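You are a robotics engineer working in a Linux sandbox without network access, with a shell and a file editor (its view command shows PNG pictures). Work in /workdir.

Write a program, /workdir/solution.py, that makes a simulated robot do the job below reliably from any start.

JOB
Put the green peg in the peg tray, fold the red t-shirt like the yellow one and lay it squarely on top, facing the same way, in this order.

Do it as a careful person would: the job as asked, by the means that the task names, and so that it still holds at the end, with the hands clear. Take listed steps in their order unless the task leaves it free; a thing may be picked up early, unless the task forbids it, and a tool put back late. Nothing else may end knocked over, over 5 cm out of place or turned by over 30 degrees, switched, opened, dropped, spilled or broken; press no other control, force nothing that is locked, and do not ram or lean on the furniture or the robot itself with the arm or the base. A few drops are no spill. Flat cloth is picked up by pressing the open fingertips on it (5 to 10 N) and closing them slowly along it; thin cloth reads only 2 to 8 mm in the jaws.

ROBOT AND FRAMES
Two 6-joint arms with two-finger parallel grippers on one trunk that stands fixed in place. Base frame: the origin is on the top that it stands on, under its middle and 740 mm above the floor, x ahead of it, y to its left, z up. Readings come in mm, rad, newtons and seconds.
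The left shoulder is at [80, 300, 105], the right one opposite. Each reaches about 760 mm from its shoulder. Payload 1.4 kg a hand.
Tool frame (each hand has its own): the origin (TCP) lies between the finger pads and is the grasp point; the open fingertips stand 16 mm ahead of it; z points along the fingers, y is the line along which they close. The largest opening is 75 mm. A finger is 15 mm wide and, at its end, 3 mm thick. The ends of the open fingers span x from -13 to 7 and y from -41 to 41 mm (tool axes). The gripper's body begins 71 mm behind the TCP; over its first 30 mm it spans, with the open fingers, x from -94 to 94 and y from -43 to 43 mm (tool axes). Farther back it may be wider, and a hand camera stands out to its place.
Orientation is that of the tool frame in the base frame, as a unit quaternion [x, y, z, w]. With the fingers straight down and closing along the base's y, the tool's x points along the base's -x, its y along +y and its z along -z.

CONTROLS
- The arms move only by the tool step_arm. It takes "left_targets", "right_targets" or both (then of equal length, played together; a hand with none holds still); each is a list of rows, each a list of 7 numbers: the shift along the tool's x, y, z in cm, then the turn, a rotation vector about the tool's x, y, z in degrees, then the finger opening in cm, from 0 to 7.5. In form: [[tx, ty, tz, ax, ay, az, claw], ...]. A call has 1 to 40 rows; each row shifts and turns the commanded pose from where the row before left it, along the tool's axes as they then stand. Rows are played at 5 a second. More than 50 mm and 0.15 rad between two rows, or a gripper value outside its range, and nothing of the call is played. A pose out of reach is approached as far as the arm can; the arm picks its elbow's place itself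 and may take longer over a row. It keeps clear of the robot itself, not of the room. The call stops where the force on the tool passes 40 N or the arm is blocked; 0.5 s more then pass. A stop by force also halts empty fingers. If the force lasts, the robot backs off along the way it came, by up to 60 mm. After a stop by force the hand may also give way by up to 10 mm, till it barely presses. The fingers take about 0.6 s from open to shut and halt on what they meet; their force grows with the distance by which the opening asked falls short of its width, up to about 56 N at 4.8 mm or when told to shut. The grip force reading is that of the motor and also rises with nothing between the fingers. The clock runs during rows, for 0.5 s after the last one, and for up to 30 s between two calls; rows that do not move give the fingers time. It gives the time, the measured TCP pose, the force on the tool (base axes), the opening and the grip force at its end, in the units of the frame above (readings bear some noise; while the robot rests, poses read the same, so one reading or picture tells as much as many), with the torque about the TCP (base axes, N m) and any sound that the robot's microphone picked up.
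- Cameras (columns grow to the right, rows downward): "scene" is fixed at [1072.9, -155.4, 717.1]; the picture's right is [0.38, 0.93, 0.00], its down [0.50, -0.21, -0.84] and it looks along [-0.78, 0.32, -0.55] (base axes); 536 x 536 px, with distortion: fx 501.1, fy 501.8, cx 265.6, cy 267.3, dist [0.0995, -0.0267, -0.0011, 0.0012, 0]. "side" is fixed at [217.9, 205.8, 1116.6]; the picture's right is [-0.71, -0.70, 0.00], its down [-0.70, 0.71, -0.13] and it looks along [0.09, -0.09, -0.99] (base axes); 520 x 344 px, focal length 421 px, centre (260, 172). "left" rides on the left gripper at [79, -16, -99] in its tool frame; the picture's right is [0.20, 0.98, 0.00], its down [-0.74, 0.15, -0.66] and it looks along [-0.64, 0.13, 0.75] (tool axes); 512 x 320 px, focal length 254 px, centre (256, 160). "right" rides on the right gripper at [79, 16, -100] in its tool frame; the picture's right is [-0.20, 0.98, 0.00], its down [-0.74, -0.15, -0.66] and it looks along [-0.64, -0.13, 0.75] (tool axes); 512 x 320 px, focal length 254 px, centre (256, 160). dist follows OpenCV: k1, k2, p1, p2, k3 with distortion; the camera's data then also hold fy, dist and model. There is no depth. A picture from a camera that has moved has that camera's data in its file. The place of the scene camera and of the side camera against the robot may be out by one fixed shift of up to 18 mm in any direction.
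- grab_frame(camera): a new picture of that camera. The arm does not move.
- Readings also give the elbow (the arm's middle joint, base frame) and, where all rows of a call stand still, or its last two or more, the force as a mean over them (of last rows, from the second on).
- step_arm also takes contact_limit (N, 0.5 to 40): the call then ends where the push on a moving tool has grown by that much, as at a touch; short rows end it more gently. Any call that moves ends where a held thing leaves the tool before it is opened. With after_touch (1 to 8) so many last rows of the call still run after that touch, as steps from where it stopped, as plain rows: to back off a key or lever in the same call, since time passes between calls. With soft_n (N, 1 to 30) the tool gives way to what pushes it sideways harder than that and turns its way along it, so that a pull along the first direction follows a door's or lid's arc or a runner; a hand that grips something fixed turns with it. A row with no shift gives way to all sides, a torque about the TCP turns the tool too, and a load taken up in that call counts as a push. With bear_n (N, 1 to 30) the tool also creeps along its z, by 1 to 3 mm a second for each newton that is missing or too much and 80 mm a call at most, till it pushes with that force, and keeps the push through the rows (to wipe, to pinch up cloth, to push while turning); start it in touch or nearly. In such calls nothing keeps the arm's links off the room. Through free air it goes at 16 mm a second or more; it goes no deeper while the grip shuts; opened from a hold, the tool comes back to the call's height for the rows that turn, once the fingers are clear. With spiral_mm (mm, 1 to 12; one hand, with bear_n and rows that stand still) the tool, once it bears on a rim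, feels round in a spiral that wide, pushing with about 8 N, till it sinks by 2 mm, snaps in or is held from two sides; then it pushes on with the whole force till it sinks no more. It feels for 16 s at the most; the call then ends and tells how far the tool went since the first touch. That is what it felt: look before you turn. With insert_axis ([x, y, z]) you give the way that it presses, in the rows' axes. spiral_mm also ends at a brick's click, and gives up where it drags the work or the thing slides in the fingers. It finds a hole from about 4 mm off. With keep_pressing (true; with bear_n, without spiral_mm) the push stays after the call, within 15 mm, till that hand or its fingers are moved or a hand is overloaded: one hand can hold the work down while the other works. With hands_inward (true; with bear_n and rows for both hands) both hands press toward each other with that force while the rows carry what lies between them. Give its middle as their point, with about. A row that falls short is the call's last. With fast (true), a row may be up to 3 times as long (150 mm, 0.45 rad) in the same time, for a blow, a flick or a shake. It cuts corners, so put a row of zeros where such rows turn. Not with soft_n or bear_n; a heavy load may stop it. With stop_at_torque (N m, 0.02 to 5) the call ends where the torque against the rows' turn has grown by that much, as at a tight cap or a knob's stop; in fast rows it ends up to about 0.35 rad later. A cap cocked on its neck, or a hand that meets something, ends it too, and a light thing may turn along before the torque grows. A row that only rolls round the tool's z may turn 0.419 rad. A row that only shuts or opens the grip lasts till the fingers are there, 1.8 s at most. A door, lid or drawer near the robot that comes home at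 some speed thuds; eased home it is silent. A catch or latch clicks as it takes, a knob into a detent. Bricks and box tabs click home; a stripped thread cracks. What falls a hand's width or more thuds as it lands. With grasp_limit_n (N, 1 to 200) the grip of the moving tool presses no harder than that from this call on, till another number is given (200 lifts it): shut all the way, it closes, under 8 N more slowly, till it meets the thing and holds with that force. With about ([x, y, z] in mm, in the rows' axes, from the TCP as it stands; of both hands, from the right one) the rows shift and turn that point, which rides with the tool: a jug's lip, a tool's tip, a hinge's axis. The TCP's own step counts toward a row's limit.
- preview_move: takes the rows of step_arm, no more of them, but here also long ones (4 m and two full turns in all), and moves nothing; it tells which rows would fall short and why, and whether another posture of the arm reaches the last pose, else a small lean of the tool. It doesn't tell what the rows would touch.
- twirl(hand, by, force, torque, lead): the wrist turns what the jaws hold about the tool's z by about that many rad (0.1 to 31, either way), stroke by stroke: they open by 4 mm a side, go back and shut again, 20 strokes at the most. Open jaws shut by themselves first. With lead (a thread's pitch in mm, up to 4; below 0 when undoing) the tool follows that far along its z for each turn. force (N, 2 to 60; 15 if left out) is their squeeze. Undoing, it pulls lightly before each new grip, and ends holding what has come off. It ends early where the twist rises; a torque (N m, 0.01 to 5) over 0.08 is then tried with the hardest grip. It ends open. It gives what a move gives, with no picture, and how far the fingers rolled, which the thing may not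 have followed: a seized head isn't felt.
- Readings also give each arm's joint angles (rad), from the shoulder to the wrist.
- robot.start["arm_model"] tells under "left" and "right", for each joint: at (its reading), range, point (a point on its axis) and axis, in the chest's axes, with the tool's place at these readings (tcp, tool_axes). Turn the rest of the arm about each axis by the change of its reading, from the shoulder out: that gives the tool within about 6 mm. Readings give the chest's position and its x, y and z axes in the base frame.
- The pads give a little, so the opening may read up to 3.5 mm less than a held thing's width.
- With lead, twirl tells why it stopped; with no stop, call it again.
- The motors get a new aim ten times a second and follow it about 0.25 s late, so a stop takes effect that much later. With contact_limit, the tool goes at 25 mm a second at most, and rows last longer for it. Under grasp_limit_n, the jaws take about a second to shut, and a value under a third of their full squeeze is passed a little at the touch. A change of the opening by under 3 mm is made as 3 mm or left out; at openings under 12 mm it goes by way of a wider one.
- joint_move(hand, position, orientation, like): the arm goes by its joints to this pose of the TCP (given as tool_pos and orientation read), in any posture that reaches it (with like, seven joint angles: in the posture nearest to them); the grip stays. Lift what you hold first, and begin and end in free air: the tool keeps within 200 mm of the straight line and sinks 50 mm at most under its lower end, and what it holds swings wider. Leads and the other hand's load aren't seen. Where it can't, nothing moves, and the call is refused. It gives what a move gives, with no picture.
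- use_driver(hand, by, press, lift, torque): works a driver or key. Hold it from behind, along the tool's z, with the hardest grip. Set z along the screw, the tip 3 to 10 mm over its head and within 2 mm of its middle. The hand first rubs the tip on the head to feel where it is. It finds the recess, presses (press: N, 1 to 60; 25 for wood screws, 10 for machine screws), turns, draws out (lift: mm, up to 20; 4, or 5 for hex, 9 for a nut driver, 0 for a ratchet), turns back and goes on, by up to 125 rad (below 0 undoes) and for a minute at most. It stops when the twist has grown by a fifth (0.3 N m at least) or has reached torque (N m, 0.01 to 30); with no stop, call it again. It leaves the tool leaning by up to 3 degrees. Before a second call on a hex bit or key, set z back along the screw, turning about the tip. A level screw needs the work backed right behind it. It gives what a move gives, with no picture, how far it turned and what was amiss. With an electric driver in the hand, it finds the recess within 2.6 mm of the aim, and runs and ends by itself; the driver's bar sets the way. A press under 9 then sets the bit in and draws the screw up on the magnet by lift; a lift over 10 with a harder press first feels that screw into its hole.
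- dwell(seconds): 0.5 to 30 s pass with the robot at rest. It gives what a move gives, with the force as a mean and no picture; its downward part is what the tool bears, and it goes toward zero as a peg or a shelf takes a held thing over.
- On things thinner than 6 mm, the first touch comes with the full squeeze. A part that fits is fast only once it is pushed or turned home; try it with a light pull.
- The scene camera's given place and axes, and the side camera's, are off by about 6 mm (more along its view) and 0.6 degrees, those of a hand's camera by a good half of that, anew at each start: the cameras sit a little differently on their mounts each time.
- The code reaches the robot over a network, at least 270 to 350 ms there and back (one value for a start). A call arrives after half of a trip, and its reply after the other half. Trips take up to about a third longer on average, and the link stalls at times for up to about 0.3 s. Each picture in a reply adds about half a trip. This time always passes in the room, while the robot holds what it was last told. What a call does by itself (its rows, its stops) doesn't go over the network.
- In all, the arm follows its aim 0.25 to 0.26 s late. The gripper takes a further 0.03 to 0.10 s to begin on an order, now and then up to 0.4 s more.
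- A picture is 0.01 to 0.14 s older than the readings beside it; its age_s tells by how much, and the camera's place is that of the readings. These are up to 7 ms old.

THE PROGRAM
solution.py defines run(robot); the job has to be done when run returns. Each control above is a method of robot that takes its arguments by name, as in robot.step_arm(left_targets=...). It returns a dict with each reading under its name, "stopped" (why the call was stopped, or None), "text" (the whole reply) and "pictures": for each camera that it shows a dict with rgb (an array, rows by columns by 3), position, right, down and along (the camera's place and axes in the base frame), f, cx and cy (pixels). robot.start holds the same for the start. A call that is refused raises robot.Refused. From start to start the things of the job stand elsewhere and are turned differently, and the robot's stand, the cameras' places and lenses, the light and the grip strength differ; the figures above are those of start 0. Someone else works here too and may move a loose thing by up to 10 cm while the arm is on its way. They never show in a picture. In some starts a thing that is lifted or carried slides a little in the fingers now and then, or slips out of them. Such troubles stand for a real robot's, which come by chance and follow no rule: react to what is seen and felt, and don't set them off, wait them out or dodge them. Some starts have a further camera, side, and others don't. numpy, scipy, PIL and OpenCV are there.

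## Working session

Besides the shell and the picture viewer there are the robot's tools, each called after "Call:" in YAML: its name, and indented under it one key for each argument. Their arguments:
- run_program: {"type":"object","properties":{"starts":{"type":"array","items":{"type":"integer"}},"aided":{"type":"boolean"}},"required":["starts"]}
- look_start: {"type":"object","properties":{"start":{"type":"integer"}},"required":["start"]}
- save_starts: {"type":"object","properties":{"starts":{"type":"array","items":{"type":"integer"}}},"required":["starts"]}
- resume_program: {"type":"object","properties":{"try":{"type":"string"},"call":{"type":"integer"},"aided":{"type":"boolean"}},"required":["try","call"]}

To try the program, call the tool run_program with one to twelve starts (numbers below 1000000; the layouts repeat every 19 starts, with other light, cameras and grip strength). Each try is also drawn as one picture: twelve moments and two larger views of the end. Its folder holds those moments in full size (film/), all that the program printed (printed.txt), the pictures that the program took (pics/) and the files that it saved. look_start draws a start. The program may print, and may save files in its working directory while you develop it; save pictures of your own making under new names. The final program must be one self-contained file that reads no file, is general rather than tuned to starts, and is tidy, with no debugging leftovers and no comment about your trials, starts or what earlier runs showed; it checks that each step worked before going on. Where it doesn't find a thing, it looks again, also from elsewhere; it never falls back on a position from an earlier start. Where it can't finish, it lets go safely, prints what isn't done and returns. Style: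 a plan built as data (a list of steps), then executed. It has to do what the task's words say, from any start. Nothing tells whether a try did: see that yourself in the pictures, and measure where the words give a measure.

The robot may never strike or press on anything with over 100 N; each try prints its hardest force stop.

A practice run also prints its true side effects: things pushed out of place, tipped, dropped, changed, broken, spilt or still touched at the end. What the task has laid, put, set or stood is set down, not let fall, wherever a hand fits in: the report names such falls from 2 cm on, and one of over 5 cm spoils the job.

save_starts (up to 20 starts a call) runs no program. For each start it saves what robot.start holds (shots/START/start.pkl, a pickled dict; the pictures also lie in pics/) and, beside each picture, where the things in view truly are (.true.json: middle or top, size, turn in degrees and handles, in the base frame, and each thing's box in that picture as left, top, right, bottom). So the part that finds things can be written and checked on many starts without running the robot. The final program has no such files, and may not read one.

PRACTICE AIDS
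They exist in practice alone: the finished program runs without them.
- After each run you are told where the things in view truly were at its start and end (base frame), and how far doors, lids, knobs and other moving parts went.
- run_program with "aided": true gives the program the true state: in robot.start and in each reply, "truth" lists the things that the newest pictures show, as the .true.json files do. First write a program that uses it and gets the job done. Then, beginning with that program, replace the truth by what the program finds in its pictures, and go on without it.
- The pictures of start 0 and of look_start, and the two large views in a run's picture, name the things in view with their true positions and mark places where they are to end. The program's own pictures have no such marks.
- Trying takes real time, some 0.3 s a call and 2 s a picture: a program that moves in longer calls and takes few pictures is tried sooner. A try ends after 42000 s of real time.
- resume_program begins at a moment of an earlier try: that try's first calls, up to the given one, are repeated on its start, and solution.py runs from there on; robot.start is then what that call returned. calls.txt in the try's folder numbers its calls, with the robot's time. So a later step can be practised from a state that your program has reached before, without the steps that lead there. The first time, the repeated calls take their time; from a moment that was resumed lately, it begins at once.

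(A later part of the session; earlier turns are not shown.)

```bash
cd /workdir; cat src/2_arms.py; cat src/3_see.py
```

```text
# ------------------------------------------------------------------------------------ motion

FRICTION = np.radians([0.45, 0.8, 0.9, 2.2, 2.0, 1.3])
SAG = np.radians([0, 0.3, -0.2, 0.6, 0, 0])
STIFFNESS = 1000.0 * np.array([80, 80, 80, 10, 10, 10])
FULL_STEP, FULL_TURN, MOST_ROWS, WATCHED_ROWS = 46.0, 0.14, 40, 14
CLEAR_HEIGHT, DEEPEST_AIM, HOLDING = 115.0, 60.0, 0.7

# A stretch of motion: postures to pass, the finger opening at its end, and the longest step of a row.
Leg = namedtuple("Leg", "postures opening step rows", defaults=(FULL_STEP, 1))


class Setback(Exception):
    """A step did not go as planned; the scene has to be looked at again."""


class Unseen(Setback):
    """A thing does not show in the pictures; it has to be looked for from other places."""


class Stuck(Setback):
    """Another go at the step would not help."""


def pressing(posture, force):
    """The aim at which the soft joints make the fingertips bear straight down with force, or less at a long reach."""
    aims = {}
    for hand, joints in posture.items():
        heights = chain(hand, joints + np.vstack([np.zeros(6), 1e-4 * np.eye(6)]))[0][:, 2]
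        levers = (heights[1:] - heights[0]) / 1e-4
        give = levers / STIFFNESS
        aims[hand] = joints - give * min(force, DEEPEST_AIM / (give @ levers))
    return aims


def paced(aims, leg):
    """Poses along the joint aims, for each hand, spaced evenly and no farther apart than the leg allows."""
    knots = np.arange(len(aims))
    fine = np.linspace(0, knots[-1], 16 * knots[-1] + 1)

    def between(hand, places):
        joints = np.array([aim[hand] for aim in aims])
        return chain(hand, np.stack([np.interp(places, knots, column) for column in joints.T], 1))[:2]

    effort = np.full(len(fine) - 1, 1e-6)
    for hand in aims[0]:
        tips, axes = between(hand, fine)
        turns = np.arccos(np.clip((np.einsum("nij,nij->n", axes[1:], axes[:-1]) - 1) / 2, -1, 1))
        shifts = np.linalg.norm(np.diff(tips, axis=0), axis=1)
        effort = np.maximum(effort, np.maximum(shifts / leg.step, turns / (FULL_TURN * max(1, leg.step / FULL_STEP))))
    total = np.concatenate([[0], np.cumsum(effort)])
    marks = np.linspace(0, total[-1], max(math.ceil(total[-1]), leg.rows) + 1)[1:]
    return {hand: list(zip(*between(hand, np.interp(marks, total, fine)))) for hand in aims[0]}


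def rejoining(pose, step):
    """Two steps that lead from a pose to one of a path."""
    turn = Rotation.from_matrix(pose[1].T @ step[1]).as_rotvec()
    return [(pose[0] + part * (step[0] - pose[0]), pose[1] @ Rotation.from_rotvec(part * turn).as_matrix(), step[2])
            for part in (1 / 3, 2 / 3)]


class Arms(Planner):
    """Plays the arms' moves, aiming each joint ahead by what its friction holds back and its reading is off."""

    def __init__(self, robot):
        super().__init__()
        self.robot, self.reading, self.astray = robot, robot.start, set()
        self.aim = {hand: self.read_pose(hand) for hand in HANDS}
        self.claw = {hand: min(75.0, self.opening(hand)) for hand in HANDS}
        self.lead = {hand: np.array([FRICTION - SAG, -FRICTION - SAG]) for hand in HANDS}

    def read_pose(self, hand):
        axes = TO_TABLE @ Rotation.from_quat(self.reading[hand + "_orientation"]).as_matrix()
        return TO_TABLE @ self.reading[hand + "_tool_pos"] + axes @ TIP, axes

    def pose(self, hand):
        return pose_of(hand, self.posture([hand])[hand])

    def opening(self, hand):
        return self.reading[hand + "_opening"]

    def posture(self, hands=HANDS):
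        return {hand: joints_for(hand, *self.read_pose(hand)) + self.offsets[hand] for hand in hands}

    def true_up(self, hand, twist):
        """Put it down to the wrist's joints that the hand truly stands turned by twist, a rotation vector."""
        axes = chain(hand, self.posture([hand])[hand] + np.vstack([np.zeros(6), 1e-4 * np.eye(6)[3:]]))[1]
        spins = Rotation.from_matrix(axes[1:] @ axes[0].T).as_rotvec() / 1e-4
        change = np.concatenate([np.zeros(3), np.linalg.solve(spins.T, twist)])
        self.offsets[hand] += change
        self.lead[hand] -= change

    def through(self, posture, stations, idle=None):
        """The postures that meet each station's goals in turn, from posture on, and their mean strain."""
        if idle is None:
            idle = self.posture([hand for hand in HANDS if hand not in posture])
        postures, total = [], 0.0
        for goals in stations:
            posture, cost = self.solve(goals, posture, idle)
            postures.append(posture)
            total += cost
        return postures, total / len(stations)

    def shifted(self, posture, shift):
        """The posture with the fingertips moved by shift (one for all, or one a hand) in the same attitude."""
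        goals = {}
        for hand, joints in posture.items():
            tip, axes = pose_of(hand, joints)
            goals[hand] = Goal(tip + (shift[hand] if isinstance(shift, dict) else shift),
                               [(CLOSING, axes[:, 1], at(8, 8, 30)), (FINGERS, axes[:, 2], 4.0)])
        return self.through(posture, [goals])[0][0]

    def raised(self, posture, height=CLEAR_HEIGHT):
        return self.shifted(posture, {hand: UP * max(0.0, height - pose_of(hand, joints)[0][2])
                                      for hand, joints in posture.items()})

    def travel(self, posture, opening):
        """Go to posture from above, over everything on the table."""
        way = [self.raised(self.posture(posture)), self.raised(posture), self.shifted(posture, 12 * UP)]
        self.move([Leg(way[:1], None), Leg(way[1:], opening), Leg([posture], opening, 12)], learn=True)

    def at_work(self):
        """The posture of the arms that are not parked."""
        return {hand: joints for hand, joints in self.posture().items() if np.abs(joints - PARKED[hand]).max() > 0.15}

    def park(self):
        if self.at_work():
            self.move([Leg([self.raised(self.posture()), PARKED], None)])

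    def move(self, legs, learn=False, **options):
        """Play the legs.  With learn, they end in free air: note how far the joints trail their aims there.

        After a call that broke off, that tells where the aim has got to instead.
        """
        hands = list(legs[0].postures[0])
        posture = self.posture(hands)
        aims = [{hand: joints_for(hand, *self.aim[hand]) for hand in hands}]
        lead = {hand: aims[0][hand] - posture[hand] for hand in hands}
        run_up = {hand: np.zeros(6) for hand in hands}
        claw, paths = dict(self.claw), {hand: [] for hand in hands}
        for leg in legs:
            aims = aims[-1:]
            for following in leg.postures:
                for hand in hands:
                    change = following[hand] - posture[hand]
                    run_up[hand] = change + np.where(change * run_up[hand] >= 0, run_up[hand], 0)
                    lead[hand] = np.select([change > 0.002, change < -0.002], self.lead[hand], lead[hand])
                posture = following
                aims.append({hand: np.clip(posture[hand] + lead[hand], LOW + 0.01, HIGH - 0.01) for hand in hands})
            for hand, poses in paced(aims, leg).items():
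                openings = np.linspace(claw[hand], claw[hand] if leg.opening is None else leg.opening, len(poses) + 1)
                paths[hand] += [(*pose, opening) for pose, opening in zip(poses, openings[1:])]
                claw[hand] = openings[-1]
        self.play(paths, fast=any(leg.step > FULL_STEP for leg in legs), **options)
        for hand, joints in self.posture(hands if learn else []).items():
            if hand in self.astray:
                self.aim[hand], self.astray = pose_of(hand, joints + lead[hand]), self.astray - {hand}
                continue
            for known, moved in zip(self.lead[hand], (run_up[hand] > 0.03, run_up[hand] < -0.03)):
                known[moved] += 0.6 * np.clip(aims[-1][hand] - joints - known, -FRICTION, FRICTION)[moved]

    def rows(self, hand, path):
        rows = []
        for tip, axes, opening in path:
            last_tip, last_axes = self.aim[hand]
            shift = last_axes.T @ (tip - axes @ TIP - last_tip) + TIP
            turn = Rotation.from_matrix(last_axes.T @ axes).as_rotvec(degrees=True)
            rows.append([*(shift / 10).tolist(), *turn.tolist(), float(opening) / 10])
            self.aim[hand], self.claw[hand] = (tip, axes), opening
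        return rows

    def play(self, paths, most=MOST_ROWS, **options):
        """Play each hand's poses in calls of at most so many rows; a thing that only shifts in the fingers does not end them."""
        while any(paths.values()):
            count = max(map(len, paths.values()))
            done = math.ceil(count / math.ceil(count / most))
            rows = {hand + "_targets": self.rows(hand, path[:done]) for hand, path in paths.items()}
            try:
                self.reading = self.robot.step_arm(**rows, **options)
            except self.robot.Refused as refusal:
                self.reading = dict(self.robot.dwell(seconds=0.5), stopped=str(refusal))
            stopped = self.reading["stopped"]
            if stopped or "out of reach" in self.reading["text"]:
                halted = set(HANDS if stopped else paths)
                self.aim.update({hand: self.read_pose(hand) for hand in halted})
                shifted = re.search(r"row (\d+).*left the tool", stopped or "")
                if not shifted or min(map(self.opening, paths)) < HOLDING:
                    self.astray |= halted
                    raise Setback(stopped or "a pose was out of reach")
                done = int(shifted[1]) - 1
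            paths = {hand: path[done:] for hand, path in paths.items()}
            if stopped:
                paths = {hand: rejoining(self.aim[hand], path[0]) + path for hand, path in paths.items()}


# ------------------------------------------------------------------------------------ vision

CELL, GRID_CORNER, GRID_SHAPE = 2.0, at(-230, -500), (390, 620)

# Colours as (least hue, greatest hue, least saturation), measured against the bare table.
HUES = {"red": (-35, 25, 0.27), "brown": (22, 62, 0.17), "yellow": (58, 100, 0.21), "green": (100, 178, 0.13),
        "blue": (190, 280, 0.17)}
TRAY_COLOURS = ("brown", "blue", "green")
COLLAR, NECKLINE = 57.0, 40.0

# A rectangular thing: the middle of its top, the bearing of its length, and (length, width).
Box = namedtuple("Box", "centre angle size")


def cell_of(point):
    return np.round((point - GRID_CORNER)[..., :2] / CELL).astype(int)


def place_of(cells):
    return GRID_CORNER + CELL * np.asarray(cells, float) @ np.eye(2, 3)


GRID = place_of(np.dstack(np.indices(GRID_SHAPE)[::-1]))


def window(field, point, half):
    """The part of a map that lies within half cells of point; zero beyond the map."""
    column, row = cell_of(point)
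    return cv2.warpAffine(field, np.float32([[1, 0, half - column], [0, 1, half - row]]), (2 * half + 1,) * 2)


class View:
    """A picture, with what is needed to lay it out as a map of the table."""

    def __init__(self, camera, picture, arms, white=np.array([0.06, 0.16, 5.0]), shift=0.0):
        self.picture = picture
        self.position = TO_TABLE @ picture["position"] + shift
        self.axes = TO_TABLE @ np.column_stack([picture[name] for name in ("right", "down", "along")])
        if camera in HANDS:
            (read_tip, read_axes), (tip, axes) = arms.read_pose(camera), arms.pose(camera)
            self.position, self.axes = tip + axes @ read_axes.T @ (self.position - read_tip), axes @ read_axes.T @ self.axes
        logs = np.log(cv2.GaussianBlur(np.float32(picture["rgb"]), (0, 0), 0.7) + 4)
        self.tones = np.dstack([logs[..., 0] - logs[..., 1], logs[..., 1] - logs[..., 2], logs.mean(2)])
        self.clear = self.unhidden(camera, arms)
        self.white = self.table_tone(white)

    def pixels(self, points):
        x, y, depth = np.moveaxis((points - self.position) @ self.axes, -1, 0)
        x, y = x / np.maximum(depth, 1), y / np.maximum(depth, 1)
        if "dist" in self.picture:
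            k1, k2, p1, p2, k3 = self.picture["dist"]
            square = np.minimum(x * x + y * y, 1.5)
            gain = 1 + square * (k1 + square * (k2 + square * k3))
            x, y = (x * gain + 2 * p1 * x * y + p2 * (square + 2 * x * x),
                    y * gain + 2 * p2 * x * y + p1 * (square + 2 * y * y))
        focal = self.picture["f"]
        pixels = np.stack([self.picture["cx"] + focal * x, self.picture["cy"] + self.picture.get("fy", focal) * y], -1)
        return np.where(depth[..., None] > 1, np.clip(pixels - 0.5, -5000, 5000), -5000).astype(np.float32)

    def rays(self, pixels):
        """The lines of sight through pixels, the lens's distortion aside."""
        rays = (pixels - (self.picture["cx"], self.picture["cy"])) / self.picture["f"] @ self.axes[:, :2].T + self.axes[:, 2]
        return rays / np.linalg.norm(rays, axis=-1, keepdims=True)

    def unhidden(self, camera, arms):
        """Which pixels the robot itself does not cover."""
        clear = np.ones(self.tones.shape[:2], np.uint8)
        balls = [(height * POLE, 45 if height < 40 else 16) for height in range(20, 900, 20)]
        for hand, joints in arms.posture().items():
            tip, axes = arms.pose(hand)
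            if hand == camera:
                gap = arms.opening(hand) / 2
                solids = [[(x, side * y, z) for z, xs, ys in ((3, (-13, 13), (gap - 3, gap + 7)),
                                                              (-40, (-20, 22), (gap - 3, gap + 22)),
                                                              (-75, (-20, 22), (gap - 3, gap + 27)))
                           for x in xs for y in ys] for side in (-1, 1)]
                solids.append([(x, y, z) for x in (-60, 14) for y in (-52, 52) for z in (-70, -95)])
                for solid in solids:
                    cv2.fillConvexPoly(clear, cv2.convexHull(np.int32(self.pixels(tip + solid @ axes.T))), 0)
            else:
                balls += list(zip(chain(hand, joints)[2][0], RADII))
                balls += [(tip + axes @ at(0, side * arms.opening(hand) / 2, -20), 20) for side in (-1, 1)]
            balls += [(FOOT[hand] + height * UP, 55) for height in (30, 100, 170)]
        rays = self.rays(np.dstack(np.indices(clear.shape)[::-1, 1::3, 1::3]))
        centres, radii = (np.array(column) for column in zip(*balls))
        tangents = np.sqrt(np.maximum(1, ((centres - self.position) ** 2).sum(1) - (radii + 12) ** 2))
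        free = np.uint8((rays @ (centres - self.position).T < tangents).all(2))
        return clear * cv2.resize(free, clear.shape[::-1], interpolation=cv2.INTER_NEAREST)

    def twist(self):
        """The small turn of the camera that sets the room's straight edges square to the table; zero if few show."""
        gray = cv2.resize(cv2.cvtColor(self.picture["rgb"], cv2.COLOR_RGB2GRAY), None, None, 2, 2, cv2.INTER_CUBIC)
        lines = cv2.createLineSegmentDetector().detect(cv2.createCLAHE(4, (6, 4)).apply(cv2.GaussianBlur(gray, (0, 0), 1.5)))[0]
        ends = np.reshape([] if lines is None else lines, (-1, 2, 2)) / 2 + 0.25
        columns, rows = np.int32(ends.mean(1) - 0.5).T
        spans = np.linalg.norm(ends[:, 0] - ends[:, 1], axis=1) * self.clear[rows, columns]
        rays, spans, twist = self.rays(ends[spans > 22]), spans[spans > 22], np.zeros(3)
        planes = np.cross(rays[:, 0], rays[:, 1])
        planes /= np.linalg.norm(planes, axis=1, keepdims=True)
        for slack in np.geomspace(0.12, 0.015, 25):
            normals = planes @ Rotation.from_rotvec(twist).as_matrix().T
            runs = np.eye(3)[np.abs(normals[:, :2]).argmin(1)]
            errors, slopes = (normals * runs).sum(1), np.cross(normals, runs)
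            weighted = slopes.T * (spans / 50) ** 1.5 / (1 + (errors / slack) ** 2) ** 2
            twist -= np.linalg.solve(weighted @ slopes + 0.01 * np.eye(3), weighted @ errors + 0.01 * twist)
        return twist * ((np.abs(errors) < 0.015).sum() > 10 + 0.5 * len(errors))

    def sample(self, height):
        """The tones on the level plane at height, and where they are known."""
        pixels = self.pixels(GRID + height * UP)
        return cv2.remap(self.tones, pixels, None, cv2.INTER_LINEAR), cv2.remap(self.clear, pixels, None, cv2.INTER_NEAREST)

    def table_tone(self, usual):
        """The tone of the bare table, or the usual one where too little of it shows."""
        tones, known = self.sample(0)
        pale = tones[(known > 0) & (np.abs(tones[..., 0]) < 0.25) & (np.abs(tones[..., 1] - 0.12) < 0.32)
                     & (np.abs(GRID[..., 1] + 80) < 250)]
        return np.median(pale[pale[:, 2] >= np.median(pale[:, 2])], 0) if len(pale) > 400 else usual

    def map(self, colours, height):
        """Evidence for the colours on the plane at height: 1 where seen, -1 where not, 0 where unknown."""
        tones, known = self.sample(height)
        a, b, _ = np.moveaxis(tones - self.white, -1, 0)
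        hue, saturation = (np.degrees(np.arctan2(b, a)) + 60) % 360 - 60, np.hypot(a, b)
        strength = np.max([saturation / least * ((hue > low) & (hue < high))
                           for low, high, least in map(HUES.get, colours)], 0)
        return np.float32(np.clip(4 * (strength - 1), -1, 1) * known)

    def collar(self, near, up, reach):
        """How far aside from a point the middle of the collar's round seams lies, and how clearly they show (0 to 1)."""
        angles, steps, depths = np.linspace(-1.3, 1.3, 60), np.arange(-reach, reach + 1, CELL), np.arange(-14, 15, CELL)
        arc = np.outer(-np.cos(angles), up) + np.outer(np.sin(angles), left_of(up))
        centres = (near + depths[:, None, None] * up + steps[:, None] * left_of(up)).reshape(-1, 3)
        distance = length(near - self.position)
        light = cv2.GaussianBlur(self.tones[..., 2], (0, 0), 0.7 * self.picture["f"] / distance)
        red = np.float32(self.clear * (self.tones[..., 0] - self.white[0] > HUES["red"][2]))

        def ring(image, radius):
            values = cv2.remap(image, self.pixels(centres[:, None] + radius * arc), None, cv2.INTER_LINEAR)
            return ndimage.uniform_filter1d(values, 5, axis=1)

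        def seam(radius):
            flanks = np.array([[ring(light, radius + give + side) - ring(light, radius + give) for give in (-2, 0, 2)]
                               for side in (-5, 5)])
            darker = (flanks.min(0) - 0.3 * np.ptp(flanks, axis=0)).max(0)
            return (np.clip(darker / 0.05, -0.3, 1) * ring(red, radius + 6)).mean(1)

        scores = 0.6 * seam(COLLAR) + 0.4 * seam(NECKLINE) if distance < 500 else seam(COLLAR)
        scores = ndimage.gaussian_filter(scores.reshape(len(depths), -1), 0.7).ravel()
        best = (scores - 0.1 * ((centres - near) ** 2).sum(1) / reach ** 2).argmax()
        return left_of(up) * ((centres[best] - near) @ left_of(up)), float(scores[best])

    def front_edge(self):
        """How far inward the table's front edge lies: where the bare top ends."""
        tones, known = self.sample(0)
        a, b, light = np.moveaxis(tones - self.white, -1, 0)
        bare = known * np.where((np.hypot(a, b) < 0.1) & (light > -0.45), 1.0, -1.0)
        rise = np.cumsum(bare[:, np.abs(GRID[0, :, 0] - 300) < 450].sum(1))
        sharpness = rise[20:] - 2 * rise[10:-10] + rise[:-20]
        return GRID[10 + sharpness[:GRID_SHAPE[0] // 3].argmax(), 0, 1] + CELL / 2


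def agreement(field, pattern):
    """How well pattern agrees with field (-1 to 1), for each shift from the middle of field."""
    pattern = np.float32(pattern)
    overlap = cv2.matchTemplate(np.abs(field), np.abs(pattern), cv2.TM_CCORR)
    return cv2.matchTemplate(field, pattern, cv2.TM_CCORR) / (overlap + 0.05 * np.abs(pattern).sum() + 1e-6)


def peak(scores, slack):
    """The shift with the best score, and that score; shifts beyond slack count for less."""
    shifts = CELL * (np.dstack(np.indices(scores.shape)[::-1]) - len(scores) // 2)
    best = np.unravel_index((scores - 0.02 * (shifts ** 2).sum(2) / slack ** 2).argmax(), scores.shape)
    return at(*shifts[best]), float(scores[best])


def fit_shape(field, corners, centre, angles, reach, slack=60.0, margin=12.0):
    """Where near centre, and at which of the angles, a polygon best matches a map; and how well."""
    half = int((np.linalg.norm(corners, axis=1).max() + margin) / CELL) + 2
    part, best = window(field, centre, half + int(reach / CELL)), None
    for angle in angles:
        inside = np.zeros((2 * half + 1,) * 2, np.uint8)
        cv2.fillPoly(inside, [np.int32(16 * (corners @ turned(angle)[:2, :2].T / CELL + half))], 1, shift=4)
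        within = inside * np.where(ndimage.distance_transform_edt(inside) * CELL <= margin, 1.0, 0.15)
        around = (inside - 1.0) * (ndimage.distance_transform_edt(1 - inside) * CELL <= margin)
        shift, score = peak((agreement(part, within) + agreement(part, around)) / 2, slack)
        if best is None or score > best[2]:
            best = (place_of(cell_of(centre)) + shift + centre[2] * UP, angle, score)
    return best


def corners_of(size):
    return np.array([[1, 1], [-1, 1], [-1, -1], [1, -1]]) * np.divide(size, 2)


def blobs(field, least_area):
    """The outlines of the patches in a map, largest first; hidden cells count as the nearest known ones."""
    gap, nearest = ndimage.distance_transform_edt(field == 0, return_indices=True)
    mask = np.uint8((field[tuple(nearest)] > 0) & (gap < 25))
    mask = cv2.morphologyEx(cv2.morphologyEx(mask, cv2.MORPH_CLOSE, np.ones((3, 3))), cv2.MORPH_OPEN, np.ones((3, 3)))
    contours = sorted(cv2.findContours(mask, cv2.RETR_EXTERNAL, cv2.CHAIN_APPROX_NONE)[0], key=cv2.contourArea, reverse=True)
    return [evenly(place_of(contour[:, 0])) for contour in contours if cv2.contourArea(contour) * CELL ** 2 >= least_area]


def evenly(outline):
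    """The closed outline, smoothed, with one point to a millimetre; it runs clockwise."""
    outline = ndimage.uniform_filter1d(outline, 3, axis=0, mode="wrap")
    arcs = np.concatenate([[0], np.cumsum(np.linalg.norm(outline - np.roll(outline, -1, 0), axis=1))])
    return np.column_stack([np.interp(np.arange(arcs[-1]), arcs[:-1], column, period=arcs[-1]) for column in outline.T])


def stretch(outline, point, start, end):
    """The part of an outline from start to end millimetres on from point, which count clockwise."""
    nearest = np.linalg.norm(outline - point, axis=1).argmin()
    return outline[(nearest + np.arange(start, end, np.sign(end - start))) % len(outline)]


def line_through(points):
    """A point on the line that most of the points lie on, and its direction from the first to the last."""
    dx, dy, x, y = cv2.fitLine(np.float32(points[:, :2]), cv2.DIST_L1, 0, 0.01, 0.01).ravel()
    return at(x, y), at(dx, dy) * np.sign(at(dx, dy) @ (points[-1] - points[0]) or 1)


def crossing(outline, point, direction):
    """Where the line from point in a direction last leaves an outline."""
    aside = np.abs((outline - point) @ left_of(direction))
    return point + direction * ((outline[aside < aside.min() + 3] - point) @ direction).max()


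def box_round(outline, height=0.0):
    centre, size, degrees = cv2.minAreaRect(np.float32(outline[:, :2]))
    angle = math.radians(degrees) + (math.pi / 2 if size[1] > size[0] else 0)
    return Box(at(*centre, height), wrapped(angle, math.pi), (max(size), min(size)))


def farthest(outline, direction):
    """The end of an outline in a direction."""
    extent = outline @ unit(direction)
    ends = outline[extent > extent.max() - 3]
    return ends[np.linalg.norm(ends - outline[extent.argmax()], axis=1) < 25].mean(0)


def inward_at(outline, point, radius=45):
    """The direction from a point on an outline into the shape."""
    near = stretch(outline, point, -radius, radius)
    return unit(6 * left_of(unit(near[0] - near[-1])) + near.mean(0) - point)
```

```bash
cd /workdir; ls runs | tail -12; ls runs/058_start588 runs/058_start588/film runs/058_start588/pics; cat runs/058_start588/calls.txt | cut -c1-160 | tail -20; grep -n "TRIAL\|pinch" runs/058_start588/log.txt | cut -c1-300
```

```text
057_start595
057_start596
057_start597
057_start598
058_start18
058_start1918
058_start1937
058_start37
058_start436
058_start512
058_start569
058_start588
runs/058_start588:
calls.txt
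film
film.png
log.txt
pics
printed.txt
snaps.txt
solution.py
states.pkl

runs/058_start588/film:
00_0s.png
01_6s.png
02_13s.png
03_21s.png
04_29s.png
05_34s.png
06_41s.png
07_53s.png
08_60s.png
09_69s.png
10_77s.png
11_78s.png

runs/058_start588/pics:
000_left.json
000_left.png
000_right.json
000_right.png
000_scene.json
000_scene.png
000_side.json
000_side.png
003_left.json
003_left.png
004_right.json
004_right.png
007_side.json
007_side.png
008_scene.json
008_scene.png
009_side.json
009_side.png
012_left.json
012_left.png
015_left.json
015_left.png
019_left.json
019_left.png
027_side.json
027_side.png
030_right.json
030_right.png
031_left.json
031_left.png
040_scene.json
040_scene.png
044_side.json
044_side.png
15 33.8 s grab_frame
16 35.7 s step_arm
17 37.4 s step_arm
18 38.4 s step_arm
19 41.1 s step_arm
20 44.4 s step_arm
21 44.6 s grab_frame
22 53.1 s step_arm
23 53.4 s grab_frame
24 53.9 s grab_frame
25 55.6 s step_arm
26 56.9 s step_arm
27 59.7 s step_arm
28 62.8 s step_arm
29 65.7 s step_arm
30 68.5 s step_arm
31 68.8 s grab_frame
32 71.2 s step_arm
33 77.1 s step_arm
34 77.4 s grab_frame
55:   pinch {'right': (array([ 243.3, -173.3,    1. ]), -176), 'left': (array([ 466.9, -157.4,    1. ]), -86)} misses {'left': array([-7.8, -5.9,  0. ]), 'right': array([ 2. , -5.9,  0. ])}
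65:   pinched [4.6, 7.6] deeper [0, 0]
67:TRIAL [([315, -50, 9], 6.9), ([80, -104, 11], 4.3)] hem [[379, -253, 8], [339, -395, 4]] sleeves [[85, -317, 13], [314, -62, 8]] neck [76, -95, 1]
78:TRIAL end hem [[379, -253, 8], [339, -395, 4]] sleeves [[84, -317, 11], [313, -63, 4]] open 0.6 area 88524
```

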